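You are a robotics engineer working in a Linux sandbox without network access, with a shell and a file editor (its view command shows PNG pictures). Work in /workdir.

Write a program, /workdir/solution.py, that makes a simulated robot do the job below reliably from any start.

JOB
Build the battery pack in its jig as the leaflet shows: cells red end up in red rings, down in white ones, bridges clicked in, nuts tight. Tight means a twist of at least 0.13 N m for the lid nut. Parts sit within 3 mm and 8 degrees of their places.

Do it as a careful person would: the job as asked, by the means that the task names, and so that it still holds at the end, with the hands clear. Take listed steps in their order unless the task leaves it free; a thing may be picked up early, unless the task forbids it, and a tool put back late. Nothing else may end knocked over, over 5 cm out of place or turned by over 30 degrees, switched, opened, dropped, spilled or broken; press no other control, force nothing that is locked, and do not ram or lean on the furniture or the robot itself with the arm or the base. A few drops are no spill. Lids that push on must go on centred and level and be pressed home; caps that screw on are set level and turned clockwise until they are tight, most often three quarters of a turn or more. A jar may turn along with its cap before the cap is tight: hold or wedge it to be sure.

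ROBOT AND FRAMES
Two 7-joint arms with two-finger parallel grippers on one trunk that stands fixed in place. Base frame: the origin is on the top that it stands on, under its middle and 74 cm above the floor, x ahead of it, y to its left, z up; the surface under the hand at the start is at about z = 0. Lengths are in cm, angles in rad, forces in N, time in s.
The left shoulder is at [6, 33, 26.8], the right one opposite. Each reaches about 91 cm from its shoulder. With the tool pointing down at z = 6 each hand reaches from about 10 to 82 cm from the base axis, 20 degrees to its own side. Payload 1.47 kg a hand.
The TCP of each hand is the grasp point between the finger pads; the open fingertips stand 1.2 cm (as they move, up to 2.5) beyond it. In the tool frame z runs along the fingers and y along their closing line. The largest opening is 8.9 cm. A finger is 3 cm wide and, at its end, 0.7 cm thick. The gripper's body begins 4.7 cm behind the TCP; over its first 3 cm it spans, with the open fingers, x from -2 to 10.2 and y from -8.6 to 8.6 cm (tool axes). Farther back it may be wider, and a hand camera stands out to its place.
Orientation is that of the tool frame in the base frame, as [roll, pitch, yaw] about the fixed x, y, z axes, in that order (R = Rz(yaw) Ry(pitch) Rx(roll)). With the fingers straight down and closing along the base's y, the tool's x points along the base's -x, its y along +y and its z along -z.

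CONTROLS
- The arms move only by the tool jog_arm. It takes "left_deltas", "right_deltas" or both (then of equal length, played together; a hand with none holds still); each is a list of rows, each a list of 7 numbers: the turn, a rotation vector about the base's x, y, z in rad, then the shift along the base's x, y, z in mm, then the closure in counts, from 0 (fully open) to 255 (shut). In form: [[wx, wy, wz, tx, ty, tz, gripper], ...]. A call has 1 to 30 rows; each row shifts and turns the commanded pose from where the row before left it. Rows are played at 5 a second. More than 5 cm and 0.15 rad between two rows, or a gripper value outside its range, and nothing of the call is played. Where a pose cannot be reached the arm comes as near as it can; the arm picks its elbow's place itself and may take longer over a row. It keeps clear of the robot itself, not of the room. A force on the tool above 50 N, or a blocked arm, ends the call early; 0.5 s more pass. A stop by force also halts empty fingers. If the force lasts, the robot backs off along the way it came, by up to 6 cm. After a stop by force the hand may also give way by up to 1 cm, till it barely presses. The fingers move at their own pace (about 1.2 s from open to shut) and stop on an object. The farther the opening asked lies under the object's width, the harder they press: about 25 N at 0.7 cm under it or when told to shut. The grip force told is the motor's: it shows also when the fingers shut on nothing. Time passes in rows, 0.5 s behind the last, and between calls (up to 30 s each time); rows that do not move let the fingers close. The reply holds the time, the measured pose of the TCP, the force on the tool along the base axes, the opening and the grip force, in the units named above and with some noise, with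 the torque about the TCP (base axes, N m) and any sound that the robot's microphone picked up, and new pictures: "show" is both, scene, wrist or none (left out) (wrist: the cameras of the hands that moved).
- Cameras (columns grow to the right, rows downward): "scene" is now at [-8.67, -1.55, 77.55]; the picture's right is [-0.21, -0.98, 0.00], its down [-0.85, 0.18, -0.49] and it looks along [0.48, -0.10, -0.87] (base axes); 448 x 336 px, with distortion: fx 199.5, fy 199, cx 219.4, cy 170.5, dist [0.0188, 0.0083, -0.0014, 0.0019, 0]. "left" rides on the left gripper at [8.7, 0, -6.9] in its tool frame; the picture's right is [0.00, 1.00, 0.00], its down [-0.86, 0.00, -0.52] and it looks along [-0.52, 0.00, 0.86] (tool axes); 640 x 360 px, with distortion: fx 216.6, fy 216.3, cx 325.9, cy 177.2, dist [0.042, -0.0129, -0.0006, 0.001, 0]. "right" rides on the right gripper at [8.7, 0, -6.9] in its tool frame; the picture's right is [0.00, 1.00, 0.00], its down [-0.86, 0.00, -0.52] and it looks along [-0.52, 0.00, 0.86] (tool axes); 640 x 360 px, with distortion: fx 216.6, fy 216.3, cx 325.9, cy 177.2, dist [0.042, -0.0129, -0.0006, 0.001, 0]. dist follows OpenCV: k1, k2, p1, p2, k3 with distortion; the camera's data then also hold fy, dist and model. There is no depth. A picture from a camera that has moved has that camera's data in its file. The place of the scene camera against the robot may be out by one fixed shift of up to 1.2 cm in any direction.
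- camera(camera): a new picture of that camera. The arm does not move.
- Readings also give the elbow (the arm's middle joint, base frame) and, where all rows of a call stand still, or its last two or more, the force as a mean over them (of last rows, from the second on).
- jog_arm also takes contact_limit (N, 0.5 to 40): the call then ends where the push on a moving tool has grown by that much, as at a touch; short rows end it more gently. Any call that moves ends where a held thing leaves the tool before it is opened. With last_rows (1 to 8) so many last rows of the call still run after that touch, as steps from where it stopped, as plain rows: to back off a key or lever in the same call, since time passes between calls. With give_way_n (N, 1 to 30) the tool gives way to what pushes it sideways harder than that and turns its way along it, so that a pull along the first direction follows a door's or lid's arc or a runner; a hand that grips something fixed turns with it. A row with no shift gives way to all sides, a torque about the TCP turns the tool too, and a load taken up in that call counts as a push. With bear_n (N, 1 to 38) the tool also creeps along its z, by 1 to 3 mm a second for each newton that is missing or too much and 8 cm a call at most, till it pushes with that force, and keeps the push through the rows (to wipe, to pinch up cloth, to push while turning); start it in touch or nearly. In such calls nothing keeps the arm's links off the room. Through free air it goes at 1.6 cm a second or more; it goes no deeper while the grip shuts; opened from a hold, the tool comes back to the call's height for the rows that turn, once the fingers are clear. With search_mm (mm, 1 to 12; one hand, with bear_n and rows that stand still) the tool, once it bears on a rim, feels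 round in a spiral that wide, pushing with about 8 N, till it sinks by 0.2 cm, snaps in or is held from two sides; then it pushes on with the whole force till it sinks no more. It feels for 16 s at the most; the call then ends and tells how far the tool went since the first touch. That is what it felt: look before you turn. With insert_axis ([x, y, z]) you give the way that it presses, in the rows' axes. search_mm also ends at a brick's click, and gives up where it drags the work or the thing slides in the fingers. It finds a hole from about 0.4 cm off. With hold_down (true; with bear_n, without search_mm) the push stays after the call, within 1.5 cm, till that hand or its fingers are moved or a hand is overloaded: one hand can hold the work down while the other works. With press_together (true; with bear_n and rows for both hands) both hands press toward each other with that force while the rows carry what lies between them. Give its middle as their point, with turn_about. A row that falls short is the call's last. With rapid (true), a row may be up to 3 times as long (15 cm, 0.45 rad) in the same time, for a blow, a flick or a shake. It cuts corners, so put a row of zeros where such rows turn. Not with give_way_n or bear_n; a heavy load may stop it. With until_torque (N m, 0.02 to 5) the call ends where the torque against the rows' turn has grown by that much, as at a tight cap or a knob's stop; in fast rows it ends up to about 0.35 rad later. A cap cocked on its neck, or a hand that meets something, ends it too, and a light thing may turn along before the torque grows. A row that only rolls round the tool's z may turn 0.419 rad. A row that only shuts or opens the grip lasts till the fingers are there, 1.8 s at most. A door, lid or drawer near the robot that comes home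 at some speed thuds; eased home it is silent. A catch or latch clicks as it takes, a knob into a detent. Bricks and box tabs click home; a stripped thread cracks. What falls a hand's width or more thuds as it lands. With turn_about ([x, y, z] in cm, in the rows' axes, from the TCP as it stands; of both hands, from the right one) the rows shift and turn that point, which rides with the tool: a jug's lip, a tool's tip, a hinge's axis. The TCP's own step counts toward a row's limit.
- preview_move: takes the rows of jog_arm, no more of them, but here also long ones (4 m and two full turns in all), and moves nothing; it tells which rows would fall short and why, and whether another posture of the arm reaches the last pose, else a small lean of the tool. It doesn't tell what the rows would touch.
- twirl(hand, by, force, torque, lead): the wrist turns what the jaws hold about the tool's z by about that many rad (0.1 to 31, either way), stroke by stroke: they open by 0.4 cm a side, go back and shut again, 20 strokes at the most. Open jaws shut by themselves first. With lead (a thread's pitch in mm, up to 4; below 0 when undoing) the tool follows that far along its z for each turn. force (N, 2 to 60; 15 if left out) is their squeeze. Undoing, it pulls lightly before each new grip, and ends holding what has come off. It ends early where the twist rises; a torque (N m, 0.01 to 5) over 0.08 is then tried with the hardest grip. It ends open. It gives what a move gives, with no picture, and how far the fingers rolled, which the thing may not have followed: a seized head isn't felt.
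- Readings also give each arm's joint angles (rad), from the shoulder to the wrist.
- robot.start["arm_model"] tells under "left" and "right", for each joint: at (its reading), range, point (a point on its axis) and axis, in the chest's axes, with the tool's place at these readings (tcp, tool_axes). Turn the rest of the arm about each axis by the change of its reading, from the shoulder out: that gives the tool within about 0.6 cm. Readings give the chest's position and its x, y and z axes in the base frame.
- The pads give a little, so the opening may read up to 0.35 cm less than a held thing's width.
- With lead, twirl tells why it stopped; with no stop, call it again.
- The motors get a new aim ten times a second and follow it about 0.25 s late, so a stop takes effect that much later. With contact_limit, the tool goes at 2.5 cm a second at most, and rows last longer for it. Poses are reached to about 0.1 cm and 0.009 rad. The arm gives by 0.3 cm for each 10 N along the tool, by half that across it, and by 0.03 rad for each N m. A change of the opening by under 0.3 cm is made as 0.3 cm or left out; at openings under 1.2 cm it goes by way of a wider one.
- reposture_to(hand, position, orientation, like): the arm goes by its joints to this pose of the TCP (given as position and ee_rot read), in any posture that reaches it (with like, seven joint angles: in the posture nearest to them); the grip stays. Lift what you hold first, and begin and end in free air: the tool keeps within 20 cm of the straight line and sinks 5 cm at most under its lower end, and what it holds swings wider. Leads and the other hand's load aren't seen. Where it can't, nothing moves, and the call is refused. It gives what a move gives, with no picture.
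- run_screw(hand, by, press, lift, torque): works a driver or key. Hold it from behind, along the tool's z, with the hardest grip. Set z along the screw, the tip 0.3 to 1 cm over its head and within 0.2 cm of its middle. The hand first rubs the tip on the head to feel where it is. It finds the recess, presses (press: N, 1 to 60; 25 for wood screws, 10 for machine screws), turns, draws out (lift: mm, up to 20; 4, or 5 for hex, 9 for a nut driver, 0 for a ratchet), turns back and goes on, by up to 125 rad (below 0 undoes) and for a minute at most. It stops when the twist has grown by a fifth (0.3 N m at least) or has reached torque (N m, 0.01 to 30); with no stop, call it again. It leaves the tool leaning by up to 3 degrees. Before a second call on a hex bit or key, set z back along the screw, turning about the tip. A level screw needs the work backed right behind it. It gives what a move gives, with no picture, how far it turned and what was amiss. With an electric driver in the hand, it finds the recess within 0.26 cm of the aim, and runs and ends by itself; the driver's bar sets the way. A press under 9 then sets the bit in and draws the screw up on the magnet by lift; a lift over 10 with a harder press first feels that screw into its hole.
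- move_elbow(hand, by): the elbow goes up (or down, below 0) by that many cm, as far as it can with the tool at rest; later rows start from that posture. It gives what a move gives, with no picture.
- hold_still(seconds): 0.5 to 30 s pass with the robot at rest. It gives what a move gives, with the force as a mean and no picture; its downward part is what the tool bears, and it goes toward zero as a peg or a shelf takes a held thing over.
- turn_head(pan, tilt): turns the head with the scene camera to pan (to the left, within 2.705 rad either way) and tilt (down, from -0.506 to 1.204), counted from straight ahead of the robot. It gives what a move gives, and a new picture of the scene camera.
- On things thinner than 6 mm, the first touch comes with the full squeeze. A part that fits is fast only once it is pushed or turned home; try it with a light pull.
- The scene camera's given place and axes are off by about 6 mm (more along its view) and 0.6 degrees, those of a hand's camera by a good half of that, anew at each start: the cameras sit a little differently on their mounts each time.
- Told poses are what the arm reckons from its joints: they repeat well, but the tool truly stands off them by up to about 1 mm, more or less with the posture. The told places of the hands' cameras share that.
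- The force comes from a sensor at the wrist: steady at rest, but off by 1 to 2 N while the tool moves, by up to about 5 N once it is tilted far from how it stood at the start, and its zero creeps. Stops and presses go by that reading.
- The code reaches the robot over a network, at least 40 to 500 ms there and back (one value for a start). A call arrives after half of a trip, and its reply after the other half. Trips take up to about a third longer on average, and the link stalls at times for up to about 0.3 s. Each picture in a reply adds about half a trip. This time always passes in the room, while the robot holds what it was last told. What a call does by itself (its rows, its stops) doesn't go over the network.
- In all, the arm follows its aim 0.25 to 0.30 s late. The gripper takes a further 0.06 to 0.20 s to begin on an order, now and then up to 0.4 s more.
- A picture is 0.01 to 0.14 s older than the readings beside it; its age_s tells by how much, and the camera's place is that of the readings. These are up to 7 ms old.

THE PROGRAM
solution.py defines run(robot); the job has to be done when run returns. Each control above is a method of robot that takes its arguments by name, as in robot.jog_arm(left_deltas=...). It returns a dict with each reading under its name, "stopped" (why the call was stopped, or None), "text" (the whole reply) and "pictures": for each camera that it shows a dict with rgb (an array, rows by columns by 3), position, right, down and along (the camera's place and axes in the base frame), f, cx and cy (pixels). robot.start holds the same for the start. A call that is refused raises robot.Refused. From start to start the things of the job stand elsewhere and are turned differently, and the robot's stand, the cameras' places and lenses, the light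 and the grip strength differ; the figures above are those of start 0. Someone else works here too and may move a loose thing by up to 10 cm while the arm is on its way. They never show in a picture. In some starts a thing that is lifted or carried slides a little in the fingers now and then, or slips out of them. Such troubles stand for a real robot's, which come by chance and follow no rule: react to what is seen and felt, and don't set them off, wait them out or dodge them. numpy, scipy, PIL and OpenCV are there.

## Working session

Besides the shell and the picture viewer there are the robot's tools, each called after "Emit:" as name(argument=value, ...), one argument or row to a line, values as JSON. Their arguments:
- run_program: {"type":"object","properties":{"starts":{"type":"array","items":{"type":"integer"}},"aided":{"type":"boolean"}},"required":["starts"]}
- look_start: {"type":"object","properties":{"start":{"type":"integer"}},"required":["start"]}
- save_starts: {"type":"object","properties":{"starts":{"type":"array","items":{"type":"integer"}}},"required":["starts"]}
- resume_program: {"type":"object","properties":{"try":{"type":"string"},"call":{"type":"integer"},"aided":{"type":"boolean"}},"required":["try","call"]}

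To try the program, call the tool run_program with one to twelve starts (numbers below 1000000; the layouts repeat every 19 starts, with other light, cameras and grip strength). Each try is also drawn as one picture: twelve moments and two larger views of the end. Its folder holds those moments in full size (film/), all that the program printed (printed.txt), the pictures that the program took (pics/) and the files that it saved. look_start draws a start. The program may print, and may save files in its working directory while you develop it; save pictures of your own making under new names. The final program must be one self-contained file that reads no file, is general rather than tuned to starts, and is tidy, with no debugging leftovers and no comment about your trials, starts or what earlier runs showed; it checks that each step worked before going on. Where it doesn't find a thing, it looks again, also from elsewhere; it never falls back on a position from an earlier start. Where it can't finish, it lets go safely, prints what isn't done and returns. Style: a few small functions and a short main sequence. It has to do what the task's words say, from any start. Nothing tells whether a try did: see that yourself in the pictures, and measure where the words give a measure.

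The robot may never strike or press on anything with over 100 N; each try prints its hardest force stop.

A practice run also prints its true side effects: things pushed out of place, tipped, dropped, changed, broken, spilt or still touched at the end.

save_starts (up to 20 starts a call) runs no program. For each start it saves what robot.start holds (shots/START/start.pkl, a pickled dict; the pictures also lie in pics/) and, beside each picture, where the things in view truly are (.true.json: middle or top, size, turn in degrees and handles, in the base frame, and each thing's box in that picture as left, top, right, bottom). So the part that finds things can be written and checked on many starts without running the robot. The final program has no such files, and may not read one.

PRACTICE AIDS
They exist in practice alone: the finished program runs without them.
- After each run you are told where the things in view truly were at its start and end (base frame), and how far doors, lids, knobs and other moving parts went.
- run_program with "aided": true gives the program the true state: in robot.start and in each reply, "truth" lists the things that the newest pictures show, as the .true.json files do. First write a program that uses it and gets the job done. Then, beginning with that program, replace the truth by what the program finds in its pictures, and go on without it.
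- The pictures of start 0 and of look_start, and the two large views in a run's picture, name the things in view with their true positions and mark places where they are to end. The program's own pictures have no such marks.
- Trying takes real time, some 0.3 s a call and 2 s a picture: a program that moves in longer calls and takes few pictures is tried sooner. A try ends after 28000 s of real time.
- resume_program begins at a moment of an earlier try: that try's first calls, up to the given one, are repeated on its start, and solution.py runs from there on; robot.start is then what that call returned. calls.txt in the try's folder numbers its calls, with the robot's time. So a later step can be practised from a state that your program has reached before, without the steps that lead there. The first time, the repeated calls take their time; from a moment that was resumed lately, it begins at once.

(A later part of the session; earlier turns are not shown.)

View /workdir/runs/026_start206/film.png

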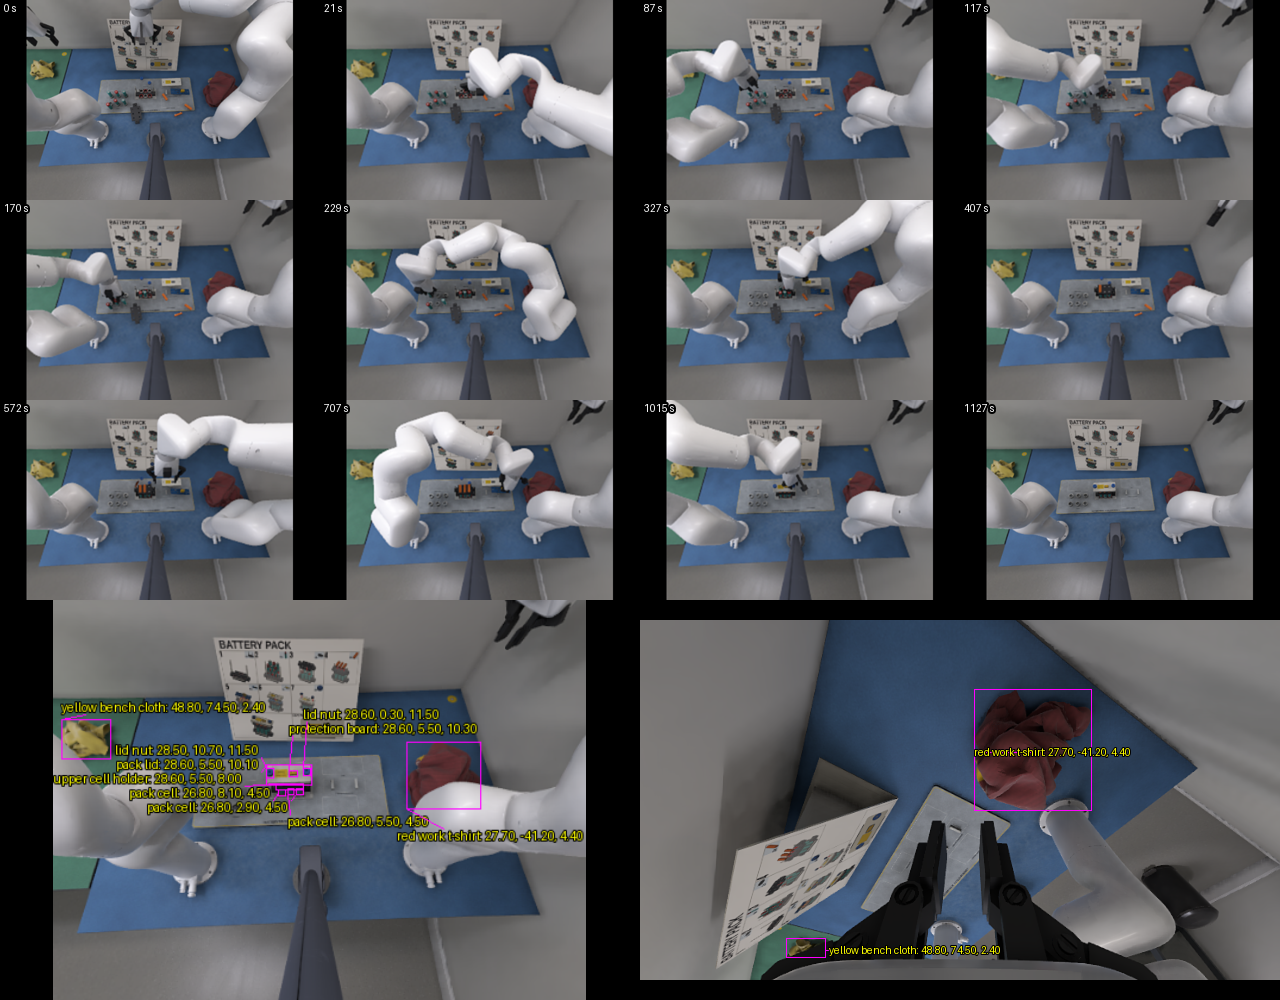

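Emit:
run_program(
  starts=[195,196,198,202,203,204,205,304,419,537,650,777],
  aided=false,
)

```text
start 195: the program ran to its end; ended at 791 s after 237 calls; force stops 0; side effects: none; picture: runs/027_start195/film.png
truly, at the start (base frame, cm): pack cell middle [24.0, 11.6, 4.1], turned -124.0 degrees; pack cell middle [27.3, 7.5, 4.1], turned -90.0 degrees; pack cell middle [27.3, 3.0, 4.1], turned -90.0 degrees; pack cell middle [32.8, 12.0, 4.1], turned -90.0 degrees; pack cell middle [32.8, 7.5, 4.1], turned -90.0 degrees; pack cell middle [32.8, 3.0, 4.1], turned -90.0 degrees; upper cell holder middle [37.6, 20.7, 2.0], turned 150.0 degrees; protection board middle [34.3, -26.5, 2.9], turned -90.0 degrees; pack lid middle [43.2, -25.6, 1.5], turned -63.0 degrees; contact bridge middle [24.4, -16.9, 1.5], turned -84.0 degrees; contact bridge middle [25.9, -21.6, 1.5], turned -100.0 degrees; contact bridge middle [24.5, -10.6, 1.5], turned 74.0 degrees; lid nut middle [43.8, -5.1, 1.5], turned 162.0 degrees; lid nut middle [42.3, -14.7, 1.5], turned 101.0 degrees; lower cell holder middle [33.5, -9.5, 6.1], turned -90.0 degrees; battery assembly jig middle [33.5, -9.5, 1.1], turned -90.0 degrees
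truly, at the end (base frame, cm): pack cell middle [31.9, -12.2, 4.5], turned -105.0 degrees; pack cell middle [35.3, -12.1, 4.4], turned -103.0 degrees; upper cell holder middle [33.6, -9.6, 8.0], turned 91.0 degrees; protection board middle [33.6, -9.6, 10.3], turned -89.0 degrees; pack lid middle [33.6, -9.6, 10.1], turned -89.0 degrees; lid nut middle [33.5, -4.4, 11.5], turned -113.0 degrees; lid nut middle [33.6, -14.8, 11.5], turned -19.0 degrees; red work t-shirt middle [32.7, -56.2, 4.4], its own corners (two of the hem, then the upper outer ends) [[23.4, -57.0, 0.3], [33.7, -54.4, 0.2], [24.6, -68.7, 1.2], [25.9, -50.3, 0.1]], the middle of its top edge [43.6, -59.3, 0.4], 12% lying open
The pack is built.

start 196: the program ran to its end; ended at 1082 s after 281 calls; force stops 0; side effects: none; picture: runs/027_start196/film.png
truly, at the start (base frame, cm): pack cell middle [20.5, 12.4, 3.3], turned 21.0 degrees; pack cell middle [27.3, 7.5, 4.1], turned -90.0 degrees; pack cell middle [27.3, 3.0, 4.1], turned -90.0 degrees; pack cell middle [32.8, 12.0, 4.1], turned -90.0 degrees; pack cell middle [32.8, 7.5, 4.1], turned -90.0 degrees; pack cell middle [32.8, 3.0, 4.1], turned -90.0 degrees; upper cell holder middle [44.4, 6.0, 2.1], turned 91.0 degrees; protection board middle [34.3, -26.5, 2.9], turned -90.0 degrees; pack lid middle [42.2, -35.4, 1.4], turned 89.0 degrees; contact bridge middle [15.3, -19.1, 0.7], turned 71.0 degrees; contact bridge middle [23.8, -15.5, 1.5], turned 1.0 degrees; contact bridge middle [24.3, -9.6, 1.5], turned 72.0 degrees; lid nut middle [42.1, -13.8, 1.5], turned 63.0 degrees; lid nut middle [40.2, -21.2, 1.5], turned -162.0 degrees; battery pack leaflet middle [60.8, -17.6, 13.3], turned -91.0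 degrees; lower cell holder middle [33.5, -9.5, 6.1], turned -90.0 degrees
truly, at the end (base frame, cm): pack cell middle [35.3, -12.2, 4.5], turned -105.0 degrees; upper cell holder middle [33.5, -9.6, 7.9], turned 90.0 degrees; protection board middle [33.6, -9.5, 10.3], turned -90.0 degrees; pack lid middle [33.5, -9.5, 10.1], turned -90.0 degrees; contact bridge middle [33.5, -9.6, 8.4], turned 90.0 degrees; contact bridge middle [33.6, -7.0, 8.4], turned 90.0 degrees; contact bridge middle [33.5, -12.2, 8.4], turned -90.0 degrees; lid nut middle [33.5, -14.7, 11.5], turned -46.0 degrees; lid nut middle [33.5, -4.3, 11.5], turned -57.0 degrees; red work t-shirt middle [32.7, -56.2, 4.4], its own corners (two of the hem, then the upper outer ends) [[23.4, -57.0, 0.3], [33.7, -54.4, 0.2], [24.6, -68.7, 1.2], [25.9, -50.3, 0.1]], the middle of its top edge [43.6, -59.3, 0.4], 12% lying open; battery pack leaflet middle [60.8, -17.6, 13.3], turned -91.0 degrees
Trying again: the fingers missed the bridge.
The pack is built.

start 198: the program ran to its end; ended at 1169 s after 314 calls; force stops 0; side effects: none; picture: runs/027_start198/film.png
truly, at the start (base frame, cm): pack cell middle [19.0, 9.5, 4.1], turned -30.0 degrees; pack cell middle [22.3, 2.5, 4.1], turned -90.0 degrees; pack cell middle [22.3, -2.0, 4.1], turned -90.0 degrees; pack cell middle [27.8, 7.0, 4.1], turned -90.0 degrees; pack cell middle [27.8, 2.5, 4.1], turned -90.0 degrees; pack cell middle [27.8, -2.0, 4.1], turned -90.0 degrees; upper cell holder middle [35.0, 13.8, 2.1], turned -165.0 degrees; protection board middle [29.3, -31.5, 2.9], turned -90.0 degrees; pack lid middle [38.7, -38.5, 1.5], turned 75.0 degrees; contact bridge middle [17.1, -18.6, 1.5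], turned 14.0 degrees; contact bridge middle [20.1, -42.2, 1.5], turned -14.0 degrees; contact bridge middle [21.0, -29.7, 1.5], turned 83.0 degrees; lid nut middle [34.5, -9.0, 1.5], turned -169.0 degrees; lid nut middle [35.1, -15.3, 1.5], turned 140.0 degrees; battery pack leaflet middle [55.0, -7.0, 13.3], turned -86.0 degrees; lower cell holder middle [28.5, -14.5, 6.1], turned -90.0 degrees
truly, at the end (base frame, cm): pack cell middle [30.3, -17.2, 4.4], turned -89.0 degrees; upper cell holder middle [28.6, -14.5, 7.9], turned 90.0 degrees; protection board middle [28.6, -14.5, 10.3], turned -90.0 degrees; pack lid middle [28.6, -14.5, 10.1], turned -90.0 degrees; contact bridge middle [28.6, -14.5, 8.4], turned 90.0 degrees; contact bridge middle [28.6, -17.1, 8.4], turned 90.0 degrees; contact bridge middle [28.6, -11.9, 8.4], turned 90.0 degrees; lid nut middle [28.5, -19.8, 11.5], turned 90.0 degrees; lid nut middle [28.5, -9.4, 11.5], turned 156.0 degrees; red work t-shirt middle [27.7, -61.2, 4.4], its own corners (two of the hem, then the upper outer ends) [[18.4, -62.0, 0.3], [28.7, -59.4, 0.2], [19.6, -73.7, 1.2], [20.9, -55.3, 0.1]], the middle of its top edge [38.6, -64.4, 0.4], 12% lying open; yellow bench cloth middle [48.8, 54.5, 2.4], its own corners [[55.2, 57.3, 0.2], [55.7, 48.5, 2.1], [42.9, 47.1, 1.4], [55.3, 65.6, 0.1]], 17% lying open
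Trying again: stopped in row 7 (left hand): the held thing left the tool.
Trying again: stopped in row 10 (right hand): the held thing left the tool.
Trying again: a bridge did not click in.
Trying again: stopped in row 4 (right hand): the held thing left the tool.
The pack is built.

start 202: the program ran to its end; ended at 1065 s after 303 calls; force stops 0; side effects: none; picture: runs/027_start202/film.png
truly, at the start (base frame, cm): pack cell middle [22.0, 18.2, 4.1], turned 107.0 degrees; pack cell middle [22.3, 7.5, 4.1], turned -90.0 degrees; pack cell middle [22.3, 3.0, 4.1], turned -90.0 degrees; pack cell middle [27.8, 12.0, 4.1], turned -90.0 degrees; pack cell middle [27.8, 7.5, 4.1], turned -90.0 degrees; pack cell middle [27.8, 3.0, 4.1], turned -90.0 degrees; upper cell holder middle [37.3, 9.2, 2.1], turned 115.0 degrees; protection board middle [29.3, -26.5, 2.9], turned -90.0 degrees; pack lid middle [38.3, -34.8, 1.5], turned 96.0 degrees; contact bridge middle [19.7, -36.9, 1.5], turned -139.0 degrees; contact bridge middle [19.8, -14.3, 1.5], turned 16.0 degrees; contact bridge middle [7.2, -7.5, 0.7], turned 27.0 degrees; lid nut middle [38.1, -19.6, 1.5], turned -75.0 degrees; lid nut middle [36.6, -25.7, 1.5], turned 165.0 degrees; battery pack leaflet middle [55.2, -21.1, 13.3], turned -88.0 degrees; lower cell holder middle [28.5, -9.5, 6.1], turned -90.0 degrees
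truly, at the end (base frame, cm): upper cell holder middle [28.5, -9.5, 7.9], turned 90.0 degrees; protection board middle [28.5, -9.5, 10.3], turned -90.0 degrees; pack lid middle [28.5, -9.5, 10.1], turned -90.0 degrees; contact bridge middle [28.5, -9.5, 8.4], turned -90.0 degrees; contact bridge middle [28.6, -6.9, 8.4], turned 90.0 degrees; contact bridge middle [28.5, -12.1, 8.4], turned 90.0 degrees; lid nut middle [28.5, -4.3, 11.5], turned 41.0 degrees; lid nut middle [28.5, -14.7, 11.5], turned 96.0 degrees; battery pack leaflet middle [55.2, -21.1, 13.3], turned -88.0 degrees; red work t-shirt middle [27.7, -56.2, 4.4], its own corners (two of the hem, then the upper outer ends) [[18.3, -57.0, 0.3], [28.7, -54.4, 0.2], [19.6, -68.7, 1.2], [20.9, -50.3, 0.1]], the middle of its top edge [38.6, -59.4, 0.4], 12% lying open; yellow bench cloth middle [48.8, 59.5, 2.4], its own corners [[55.2, 62.3, 0.2], [55.7, 53.5, 2.1], [42.9, 52.1, 1.4], [55.3, 70.6, 0.1]], 17% lying open
Trying again: the fingers missed the bridge.
Trying again: a bridge did not click in.
The pack is built.

start 203: the program ran to its end; ended at 958 s after 274 calls; force stops 0; side effects: none; picture: runs/027_start203/film.png
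truly, at the start (base frame, cm): pack cell middle [18.4, 17.1, 4.1], turned -127.0 degrees; pack cell middle [22.3, 7.5, 4.1], turned -90.0 degrees; pack cell middle [22.3, 3.0, 4.1], turned -90.0 degrees; pack cell middle [27.8, 12.0, 4.1], turned -90.0 degrees; pack cell middle [27.8, 7.5, 4.1], turned -90.0 degrees; pack cell middle [27.8, 3.0, 4.1], turned -90.0 degrees; upper cell holder middle [36.7, 10.9, 2.1], turned 172.0 degrees; protection board middle [27.5, -37.0, 1.9], turned 2.0 degrees; pack lid middle [37.2, -25.5, 1.5], turned 92.0 degrees; contact bridge middle [19.0, -15.9, 1.5], turned -6.0 degrees; contact bridge middle [18.4, -8.2, 1.5], turned -40.0 degrees; contact bridge middle [19.1, -31.4, 1.5], turned 57.0 degrees; lid nut middle [36.7, -6.9, 1.5], turned -90.0 degrees; lid nut middle [36.7, -12.1, 1.5], turned -90.0 degrees; battery pack leaflet middle [54.6, -17.6, 13.3], turned -95.0 degrees; lower cell holder middle [28.5, -9.5, 6.1], turned -90.0 degrees
truly, at the end (base frame, cm): pack cell middle [26.8, -6.9, 4.5], turned -91.0 degrees; pack cell middle [26.8, -9.5, 4.5], turned -90.0 degrees; pack cell middle [26.8, -12.1, 4.5], turned -104.0 degrees; pack cell middle [30.3, -12.1, 4.4], turned -105.0 degrees; upper cell holder middle [28.5, -9.5, 7.9], turned 90.0 degrees; protection board middle [28.5, -9.4, 10.3], turned -90.0 degrees; pack lid middle [28.5, -9.5, 10.1], turned -90.0 degrees; contact bridge middle [28.6, -9.5, 8.4], turned -91.0 degrees; contact bridge middle [28.5, -6.9, 8.4], turned -90.0 degrees; contact bridge middle [28.6, -12.1, 8.4], turned -89.0 degrees; lid nut middle [28.5, -14.7, 11.5], turned 160.0 degrees; lid nut middle [28.5, -4.3, 11.5], turned -75.0 degrees; red work t-shirt middle [27.7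, -56.2, 4.4], its own corners (two of the hem, then the upper outer ends) [[18.4, -57.0, 0.3], [28.7, -54.4, 0.2], [19.6, -68.7, 1.2], [20.9, -50.3, 0.1]], the middle of its top edge [38.6, -59.4, 0.4], 12% lying open; battery pack leaflet middle [54.6, -17.6, 13.3], turned -95.0 degrees; yellow bench cloth middle [48.8, 59.5, 2.4], its own corners [[55.2, 62.3, 0.2], [55.7, 53.5, 2.1], [42.9, 52.1, 1.4], [55.3, 70.6, 0.1]], 17% lying open
Trying again: a bridge did not click in.
The pack is built.

start 204: the program ran to its end; ended at 848 s after 228 calls; force stops 0; side effects: none; picture: runs/027_start204/film.png
truly, at the start (base frame, cm): pack cell middle [23.4, 14.7, 4.1], turned -96.0 degrees; pack cell middle [27.3, 12.5, 4.1], turned -90.0 degrees; pack cell middle [27.3, 8.0, 4.1], turned -90.0 degrees; pack cell middle [32.8, 17.0, 4.1], turned -90.0 degrees; pack cell middle [32.8, 12.5, 4.1], turned -90.0 degrees; pack cell middle [32.8, 8.0, 4.1], turned -90.0 degrees; upper cell holder middle [39.6, 17.8, 2.1], turned 88.0 degrees; protection board middle [34.3, -21.5, 2.9], turned -90.0 degrees; pack lid middle [35.7, -32.6, 1.5], turned 180.0 degrees; contact bridge middle [26.8, -4.3, 1.5], turned -155.0 degrees; contact bridge middle [27.3, -19.7, 1.5], turned -90.0 degrees; contact bridge middle [28.4, -24.6, 1.5], turned -9.0 degrees; lid nut middle [44.6, -1.5, 1.5], turned -8.0 degrees; lid nut middle [41.7, -7.1, 1.5], turned -90.0 degrees; lower cell holder middle [33.5, -4.5, 6.1], turned -90.0 degrees; battery assembly jig middle [33.5, -4.5, 1.1], turned -90.0 degrees
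truly, at the end (base frame, cm): pack cell middle [35.2, -4.6, 4.5], turned -109.0 degrees; pack cell middle [31.8, -4.5, 4.4], turned -91.0 degrees; pack cell middle [35.3, -7.2, 4.5], turned -104.0 degrees; pack cell middle [31.7, -7.2, 4.4], turned -106.0 degrees; pack cell middle [35.2, -2.0, 4.5], turned -151.0 degrees; upper cell holder middle [33.5, -4.6, 7.9], turned 90.0 degrees; protection board middle [33.5, -4.6, 10.3], turned -91.0 degrees; pack lid middle [33.5, -4.6, 10.1], turned -91.0 degrees; contact bridge middle [33.5, -7.2, 8.4], turned -89.0 degrees; contact bridge middle [33.5, -4.6, 8.4], turned -91.0 degrees; contact bridge middle [33.5, -2.0, 8.4], turned 90.0 degrees; lid nut middle [33.5, 0.6, 11.5], turned 7.0 degrees; lid nut middle [33.5, -9.8, 11.5], turned 177.0 degrees; red work t-shirt middle [32.7, -51.2, 4.4], its own corners (two of the hem, then the upper outer ends) [[23.3, -52.0, 0.3], [33.7, -49.4, 0.2], [24.6, -63.7, 1.2], [25.9, -45.3, 0.1]], the middle of its top edge [43.6, -54.4, 0.4], 12% lying open
The pack is built.

start 205: the program ran to its end; ended at 1017 s after 275 calls; force stops 0; side effects: none; picture: runs/027_start205/film.png
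truly, at the start (base frame, cm): pack cell middle [25.3, 15.5, 4.1], turned -46.0 degrees; pack cell middle [27.3, 7.5, 4.1], turned -90.0 degrees; pack cell middle [27.3, 3.0, 4.1], turned -90.0 degrees; pack cell middle [32.8, 12.0, 4.1], turned -90.0 degrees; pack cell middle [35.4, 7.2, 4.1], turned -84.0 degrees; pack cell middle [32.8, 3.0, 4.1], turned -90.0 degrees; upper cell holder middle [40.6, 17.6, 2.1], turned -93.0 degrees; protection board middle [32.8, -38.7, 1.9], turned 83.0 degrees; pack lid middle [44.0, -31.3, 1.5], turned 89.0 degrees; contact bridge middle [23.7, -36.9, 1.5], turned -103.0 degrees; contact bridge middle [15.3, -14.9, 0.7], turned 95.0 degrees; contact bridge middle [30.2, -26.1, 1.5], turned 17.0 degrees; lid nut middle [46.4, -9.6, 1.0], turned 65.0 degrees; lid nut middle [39.3, -13.3, 1.5], turned 9.0 degrees; battery pack leaflet middle [59.5, -11.4, 13.3], turned -89.0 degrees; lower cell holder middle [33.5, -9.5, 6.1], turned -90.0 degrees
truly, at the end (base frame, cm): pack cell middle [31.8, -12.1, 4.4], turned -64.0 degrees; pack cell middle [35.3, -12.1, 4.4], turned -91.0 degrees; pack cell middle [35.3, -9.5, 4.4], turned -101.0 degrees; pack cell middle [35.3, -6.9, 4.4], turned -92.0 degrees; upper cell holder middle [33.6, -9.5, 7.9], turned -90.0 degrees; protection board middle [33.6, -9.4, 10.3], turned -90.0 degrees; pack lid middle [33.6, -9.4, 10.1], turned -90.0 degrees; contact bridge middle [33.6, -12.1, 8.4], turned 90.0 degrees; contact bridge middle [33.6, -9.5, 8.4], turned 91.0 degrees; contact bridge middle [33.6, -6.9, 8.4], turned 91.0 degrees; lid nut middle [33.5, -14.7, 11.5], turned -45.0 degrees; lid nut middle [33.5, -4.3, 11.5], turned 9.0 degrees; red work t-shirt middle [32.7, -56.2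, 4.4], its own corners (two of the hem, then the upper outer ends) [[23.4, -57.0, 0.3], [33.7, -54.4, 0.2], [24.6, -68.7, 1.2], [25.9, -50.3, 0.1]], the middle of its top edge [43.6, -59.3, 0.4], 12% lying open
Trying again: stopped in row 12 (right hand): the held thing left the tool.
Trying again: stopped in row 13 (right hand): the held thing left the tool.
The pack is built.

start 304: the program ran to its end; ended at 905 s after 258 calls; force stops 0; side effects: none; picture: runs/027_start304/film.png
truly, at the start (base frame, cm): pack cell middle [25.2, 19.0, 4.1], turned 61.0 degrees; pack cell middle [27.3, 12.5, 4.1], turned -90.0 degrees; pack cell middle [27.3, 8.0, 4.1], turned -90.0 degrees; pack cell middle [32.8, 17.0, 4.1], turned -90.0 degrees; pack cell middle [32.8, 12.5, 4.1], turned -90.0 degrees; pack cell middle [32.8, 8.0, 4.1], turned -90.0 degrees; upper cell holder middle [39.0, 10.4, 2.1], turned 84.0 degrees; protection board middle [32.3, -31.1, 2.3], turned 76.0 degrees; pack lid middle [43.9, -20.8, 1.5], turned -101.0 degrees; contact bridge middle [31.2, -14.6, 1.5], turned -136.0 degrees; contact bridge middle [22.3, -10.8, 1.5], turned -168.0 degrees; contact bridge middle [24.0, -33.0, 1.5], turned -73.0 degrees; lid nut middle [45.4, -4.5, 1.5], turned -10.0 degrees; lid nut middle [41.7, -7.1, 1.5], turned -90.0 degrees; battery pack leaflet middle [60.8, -7.6, 13.3], turned -86.0 degrees; lower cell holder middle [33.5, -4.5, 6.1], turned -90.0 degrees
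truly, at the end (base frame, cm): pack cell middle [31.8, -7.2, 4.5], turned -88.0 degrees; pack cell middle [35.3, -7.1, 4.4], turned -108.0 degrees; upper cell holder middle [33.6, -4.6, 7.9], turned 90.0 degrees; protection board middle [33.6, -4.6, 10.3], turned -90.0 degrees; pack lid middle [33.6, -4.6, 10.1], turned -90.0 degrees; lid nut middle [33.5, 0.7, 11.5], turned -30.0 degrees; lid nut middle [33.6, -9.7, 11.5], turned 144.0 degrees; red work t-shirt middle [32.7, -51.2, 4.4], its own corners (two of the hem, then the upper outer ends) [[23.4, -52.0, 0.3], [33.7, -49.4, 0.2], [24.6, -63.7, 1.2], [25.9, -45.3, 0.1]], the middle of its top edge [43.6, -54.3, 0.4], 12% lying open
Trying again: stopped in row 9 (left hand): the held thing left the tool.
The pack is built.

start 419: the program ran to its end; ended at 899 s after 270 calls; force stops 0; side effects: none; picture: runs/027_start419/film.png
truly, at the start (base frame, cm): pack cell middle [22.2, 15.3, 4.1], turned 105.0 degrees; pack cell middle [27.3, 7.5, 4.1], turned -90.0 degrees; pack cell middle [27.3, 3.0, 4.1], turned -90.0 degrees; pack cell middle [32.8, 12.0, 4.1], turned -90.0 degrees; pack cell middle [32.8, 7.5, 4.1], turned -90.0 degrees; pack cell middle [32.8, 3.0, 4.1], turned -90.0 degrees; upper cell holder middle [43.7, 16.8, 2.1], turned -175.0 degrees; protection board middle [34.3, -26.5, 2.9], turned -90.0 degrees; pack lid middle [42.1, -33.9, 1.5], turned -96.0 degrees; contact bridge middle [23.5, -17.4, 1.5], turned 42.0 degrees; contact bridge middle [7.5, -14.4, 0.7], turned -129.0 degrees; contact bridge middle [29.1, -35.0, 1.5], turned -28.0 degrees; lid nut middle [42.9, -6.2, 1.5], turned 158.0 degrees; lid nut middle [44.2, -15.9, 1.5], turned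 116.0 degrees; battery pack leaflet middle [60.4, -14.7, 13.3], turned -87.0 degrees; lower cell holder middle [33.5, -9.5, 6.1], turned -90.0 degrees
truly, at the end (base frame, cm): pack cell middle [35.3, -9.6, 4.5], turned 77.0 degrees; pack cell middle [31.8, -6.9, 4.4], turned -90.0 degrees; pack cell middle [31.8, -9.6, 4.4], turned -70.0 degrees; pack cell middle [35.3, -12.2, 4.5], turned -101.0 degrees; pack cell middle [31.8, -12.1, 4.4], turned -107.0 degrees; pack cell middle [35.3, -7.0, 4.5], turned -90.0 degrees; upper cell holder middle [33.6, -9.5, 7.9], turned 90.0 degrees; protection board middle [33.5, -9.5, 10.3], turned -90.0 degrees; pack lid middle [33.5, -9.6, 10.1], turned -90.0 degrees; contact bridge middle [33.6, -6.9, 8.4], turned 90.0 degrees; contact bridge middle [33.6, -12.1, 8.4], turned -90.0 degrees; contact bridge middle [33.6, -9.5, 8.4], turned 89.0 degrees; lid nut middle [33.5, -14.7, 11.5], turned 44.0 degrees; lid nut middle [33.5, -4.3, 11.5], turned -137.0 degrees; red work t-shirt middle [32.7, -56.2, 4.4], its own corners (two of the hem, then the upper outer ends) [[23.4, -57.0, 0.3], [33.7, -54.4, 0.2], [24.6, -68.7, 1.2], [25.9, -50.3, 0.1]], the middle of its top edge [43.6, -59.3, 0.4], 12% lying open
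Trying again: a bridge did not click in.
Trying again: stopped in row 14 (right hand): the force on the tool changed by as much as was asked.
The pack is built.

start 537: the program ran to its end; ended at 800 s after 225 calls; force stops 0; side effects: none; picture: runs/027_start537/film.png
truly, at the start (base frame, cm): pack cell middle [24.0, 11.6, 4.1], turned -124.0 degrees; pack cell middle [27.3, 7.5, 4.1], turned -90.0 degrees; pack cell middle [27.3, 3.0, 4.1], turned -90.0 degrees; pack cell middle [32.8, 12.0, 4.1], turned -90.0 degrees; pack cell middle [32.8, 7.5, 4.1], turned -90.0 degrees; pack cell middle [32.8, 3.0, 4.1], turned -90.0 degrees; upper cell holder middle [37.6, 20.7, 2.0], turned 150.0 degrees; protection board middle [34.3, -26.5, 2.9], turned -90.0 degrees; pack lid middle [43.2, -25.6, 1.5], turned -63.0 degrees; contact bridge middle [24.4, -16.9, 1.5], turned -84.0 degrees; contact bridge middle [25.9, -21.6, 1.5], turned -100.0 degrees; contact bridge middle [24.5, -10.6, 1.5], turned 74.0 degrees; lid nut middle [43.8, -5.1, 1.5], turned 162.0 degrees; lid nut middle [42.3, -14.7, 1.5], turned 101.0 degrees; lower cell holder middle [33.5, -9.5, 6.1], turned -90.0 degrees; battery assembly jig middle [33.5, -9.5, 1.1], turned -90.0 degrees
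truly, at the end (base frame, cm): pack cell middle [31.8, -12.1, 4.4], turned -124.0 degrees; pack cell middle [35.3, -12.1, 4.4], turned -103.0 degrees; pack cell middle [35.3, -9.5, 4.4], turned -106.0 degrees; pack cell middle [35.3, -6.9, 4.4], turned -163.0 degrees; upper cell holder middle [33.6, -9.5, 7.9], turned 90.0 degrees; protection board middle [33.6, -9.5, 10.3], turned -90.0 degrees; pack lid middle [33.6, -9.5, 10.1], turned -90.0 degrees; lid nut middle [33.5, -4.3, 11.5], turned -139.0 degrees; lid nut middle [33.5, -14.7, 11.5], turned -17.0 degrees; red work t-shirt middle [32.7, -56.2, 4.4], its own corners (two of the hem, then the upper outer ends) [[23.4, -57.0, 0.3], [33.7, -54.4, 0.2], [24.6, -68.7, 1.2], [25.9, -50.3, 0.1]], the middle of its top edge [43.6, -59.3, 0.4], 12% lying open
The pack is built.

start 650: the program ran to its end; ended at 1022 s after 278 calls; force stops 0; side effects: none; picture: runs/027_start650/film.png
truly, at the start (base frame, cm): pack cell middle [21.8, 30.5, 4.1], turned -81.0 degrees; pack cell middle [22.3, 22.5, 4.1], turned -90.0 degrees; pack cell middle [22.3, 18.0, 4.1], turned -90.0 degrees; pack cell middle [27.8, 27.0, 4.1], turned -90.0 degrees; pack cell middle [27.8, 22.5, 4.1], turned -90.0 degrees; pack cell middle [27.8, 18.0, 4.1], turned -90.0 degrees; upper cell holder middle [35.7, 23.5, 2.1], turned -90.0 degrees; protection board middle [29.3, -11.5, 2.9], turned -90.0 degrees; pack lid middle [36.5, -11.5, 1.5], turned -90.0 degrees; contact bridge middle [16.0, -4.0, 1.2], turned -138.0 degrees; contact bridge middle [19.6, 2.9, 1.5], turned 178.0 degrees; contact bridge middle [15.7, -19.3, 1.2], turned 122.0 degrees; lid nut middle [34.9, 8.4, 1.5], turned 149.0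 degrees; lid nut middle [34.8, -0.7, 1.5], turned 75.0 degrees; battery pack leaflet middle [57.3, 3.8, 13.3], turned -88.0 degrees; lower cell holder middle [28.5, 5.5, 6.1], turned -90.0 degrees
truly, at the end (base frame, cm): pack cell middle [26.8, 2.9, 4.4], turned -1.0 degrees; pack cell middle [30.3, 2.9, 4.4], turned -120.0 degrees; pack cell middle [26.8, 8.2, 4.5], turned -120.0 degrees; pack cell middle [26.8, 5.5, 4.5], turned -91.0 degrees; upper cell holder middle [28.6, 5.5, 8.0], turned -90.0 degrees; protection board middle [28.6, 5.5, 10.3], turned -90.0 degrees; pack lid middle [28.6, 5.5, 10.1], turned -90.0 degrees; lid nut middle [28.5, 10.7, 11.5], turned -32.0 degrees; lid nut middle [28.5, 0.3, 11.5], turned -53.0 degrees; red work t-shirt middle [27.7, -41.2, 4.4], its own corners (two of the hem, then the upper outer ends) [[18.4, -42.0, 0.3], [28.7, -39.4, 0.2], [19.6, -53.7, 1.2], [20.9, -35.3, 0.1]], the middle of its top edge [38.6, -44.4, 0.4], 12% lying open; yellow bench cloth middle [48.7, 74.5, 2.4], its own corners [[55.2, 77.3, 0.2], [55.7, 68.5, 2.1], [42.9, 67.1, 1.4], [55.3, 85.6, 0.1]], 17% lying open
The pack is built.

start 777: the program ran to its end; ended at 1029 s after 274 calls; force stops 0; side effects: none; picture: runs/027_start777/film.png
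truly, at the start (base frame, cm): pack cell middle [14.4, 9.5, 3.3], turned 157.0 degrees; pack cell middle [27.3, 7.5, 4.1], turned -90.0 degrees; pack cell middle [27.3, 3.0, 4.1], turned -90.0 degrees; pack cell middle [32.8, 12.0, 4.1], turned -90.0 degrees; pack cell middle [32.8, 7.5, 4.1], turned -90.0 degrees; pack cell middle [32.8, 3.0, 4.1], turned -90.0 degrees; upper cell holder middle [40.6, 13.4, 2.1], turned 109.0 degrees; protection board middle [34.3, -26.5, 2.9], turned -90.0 degrees; pack lid middle [43.4, -32.5, 1.5], turned -80.0 degrees; contact bridge middle [24.9, -11.0, 1.5], turned -50.0 degrees; contact bridge middle [27.9, -32.3, 1.5], turned -45.0 degrees; contact bridge middle [19.4, -30.2, 0.7], turned -157.0 degrees; lid nut middle [39.6, -3.8, 1.5], turned 153.0 degrees; lid nut middle [41.4, -18.0, 1.5], turned 30.0 degrees; battery pack leaflet middle [60.5, -8.1, 13.3], turned -90.0 degrees; lower cell holder middle [33.5, -9.5, 6.1], turned -90.0 degrees
truly, at the end (base frame, cm): pack cell middle [35.3, -9.5, 4.5], turned 155.0 degrees; pack cell middle [31.8, -6.9, 4.4], turned -88.0 degrees; pack cell middle [35.3, -6.9, 4.5], turned -89.0 degrees; pack cell middle [35.3, -12.1, 4.5], turned -110.0 degrees; pack cell middle [31.8, -12.0, 4.4], turned -105.0 degrees; pack cell middle [31.8, -9.5, 4.4], turned -89.0 degrees; upper cell holder middle [33.6, -9.4, 7.9], turned 90.0 degrees; protection board middle [33.5, -9.4, 10.3], turned -90.0 degrees; pack lid middle [33.5, -9.4, 10.1], turned -90.0 degrees; lid nut middle [33.5, -14.6, 11.5], turned 75.0 degrees; lid nut middle [33.5, -4.2, 11.5], turned 156.0 degrees; red work t-shirt middle [32.7, -56.2, 4.4], its own corners (two of the hem, then the upper outer ends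) [[23.4, -57.0, 0.3], [33.7, -54.4, 0.2], [24.6, -68.7, 1.2], [25.9, -50.3, 0.1]], the middle of its top edge [43.6, -59.3, 0.4], 12% lying open
Trying again: stopped in row 15 (right hand): the force on the tool changed by as much as was asked.
Trying again: stopped in row 15 (left hand): the force on the tool changed by as much as was asked.
The pack is built.
```

View /workdir/runs/027_start198/film.png

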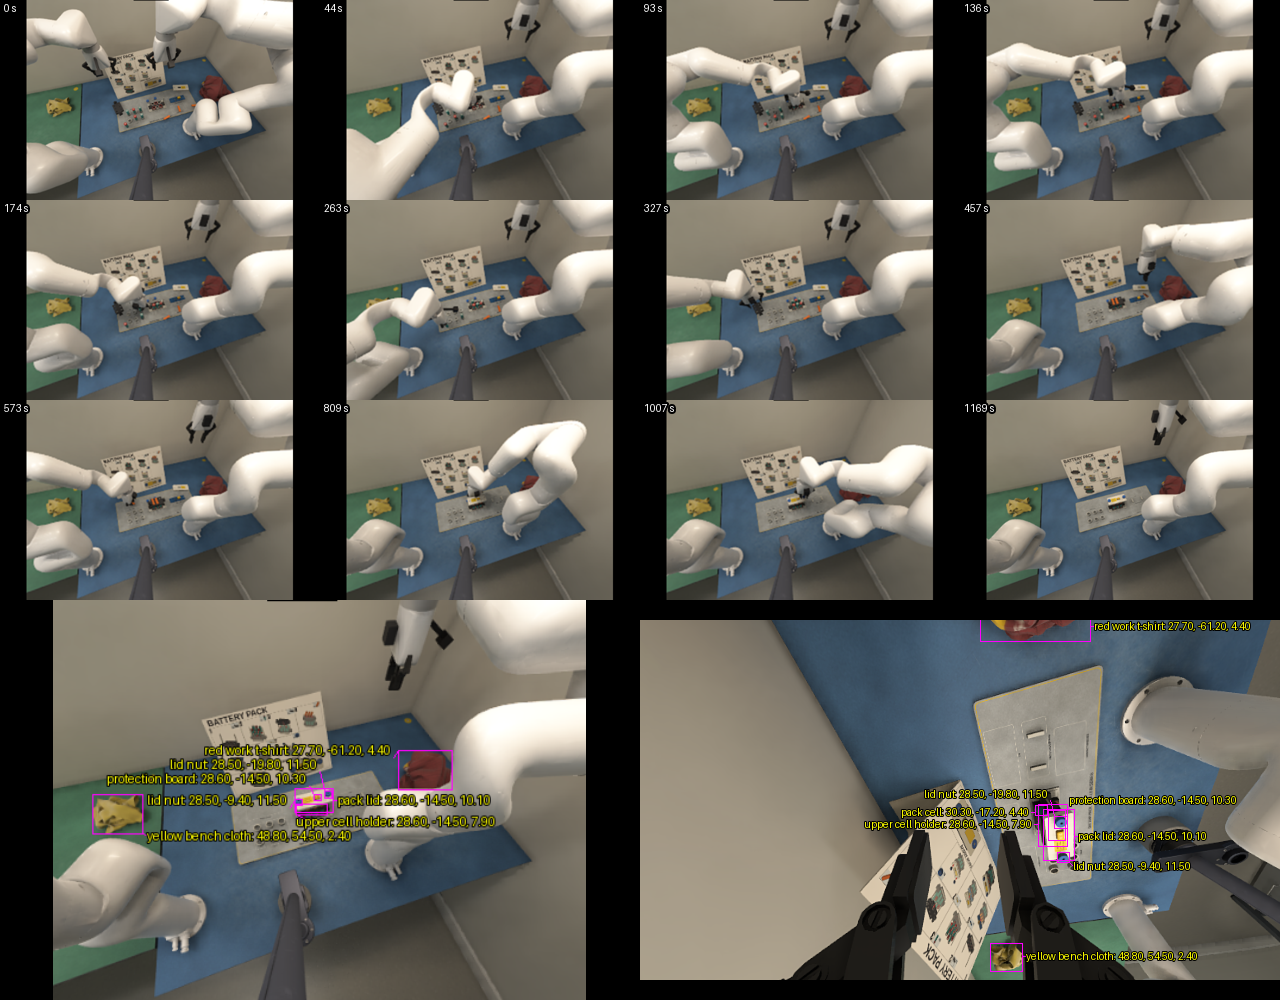

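```bash
cd /workdir && head -c 1500 runs/027_start198/calls.txt; echo; echo ...; grep -n -i "twirl" runs/027_start198/calls.txt | cut -c1-400; ls runs/027_start198/pics | head -20; ls runs/027_start198/pics | wc -l; for d in runs/026_* runs/027_*; do cmp -s $d/solution.py solution.py || echo DIFF $d; done
```

```text
1 5.4 s jog_arm
2 7.3 s reposture_to
3 10.2 s jog_arm
4 14.2 s jog_arm
5 19.2 s jog_arm
6 23.4 s jog_arm
7 28.2 s jog_arm
8 35.0 s jog_arm
9 39.6 s jog_arm
10 44.3 s jog_arm
11 72.8 s jog_arm
12 74.8 s jog_arm
13 75.8 s jog_arm
14 76.9 s jog_arm
15 80.6 s jog_arm
16 82.3 s jog_arm
17 83.8 s jog_arm
18 86.7 s jog_arm
19 88.1 s jog_arm
20 93.0 s jog_arm
21 96.6 s jog_arm
22 98.1 s jog_arm
23 100.2 s jog_arm
24 103.0 s jog_arm
25 108.3 s jog_arm
26 111.5 s jog_arm
27 115.0 s jog_arm
28 116.7 s jog_arm
29 118.2 s jog_arm
30 121.5 s jog_arm
31 123.0 s jog_arm
32 128.0 s jog_arm
33 130.2 s jog_arm
34 132.1 s jog_arm
35 133.8 s jog_arm
36 135.8 s jog_arm
37 139.1 s jog_arm
38 141.6 s jog_arm
39 145.3 s jog_arm
40 147.0 s jog_arm
41 148.5 s jog_arm
42 151.8 s jog_arm
43 153.2 s jog_arm
44 158.2 s jog_arm
45 159.2 s jog_arm
46 162.8 s jog_arm
47 164.0 s jog_arm
48 166.1 s jog_arm
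49 169.8 s jog_arm
50 174.1 s jog_arm
51 176.2 s jog_arm
52 177.6 s jog_arm
53 180.5 s jog_arm
54 181.9 s jog_arm
55 186.9 s jog_arm
56 188.0 s jog_arm
57 190.3 s jog_arm
58 192.2 s jog_arm
59 193.8 s jog_arm
60 195.9 s jog_arm
61 200.2 s jog_arm
62 201.5 s jog_arm
63 205.2 s jog_arm
64 206.6 s jog_arm
65 208.1 s jog_arm
66 210.2 s jog_arm
67 212.4 s hold_still
68 213.8 s jog_arm
69 220.1 s jog_arm
70 227.0 s jog_arm
71 228.7 s jog_arm
72 235.7 s jog_arm
73 237.0 s jog_arm
74 243.9 s jog_arm
75 244.8 s jog_arm
76 262.7 s jog_arm
77 264.7 s jog_arm
78 268.4 s jog_arm
79 270.1 s jog_arm
80 271.5 s jog_arm
81 27
...
264:264 886.4 s twirl
292:292 1006.9 s twirl
298:298 1065.7 s twirl
304:304 1137.8 s twirl
311:311 1161.1 s twirl
000_left.json
000_left.png
000_right.json
000_right.png
000_scene.json
000_scene.png
004_right.json
004_right.png
005_right.json
005_right.png
007_right.json
007_right.png
009_right.json
009_right.png
012_left.json
012_left.png
014_left.json
014_left.png
015_left.json
015_left.png
172
```

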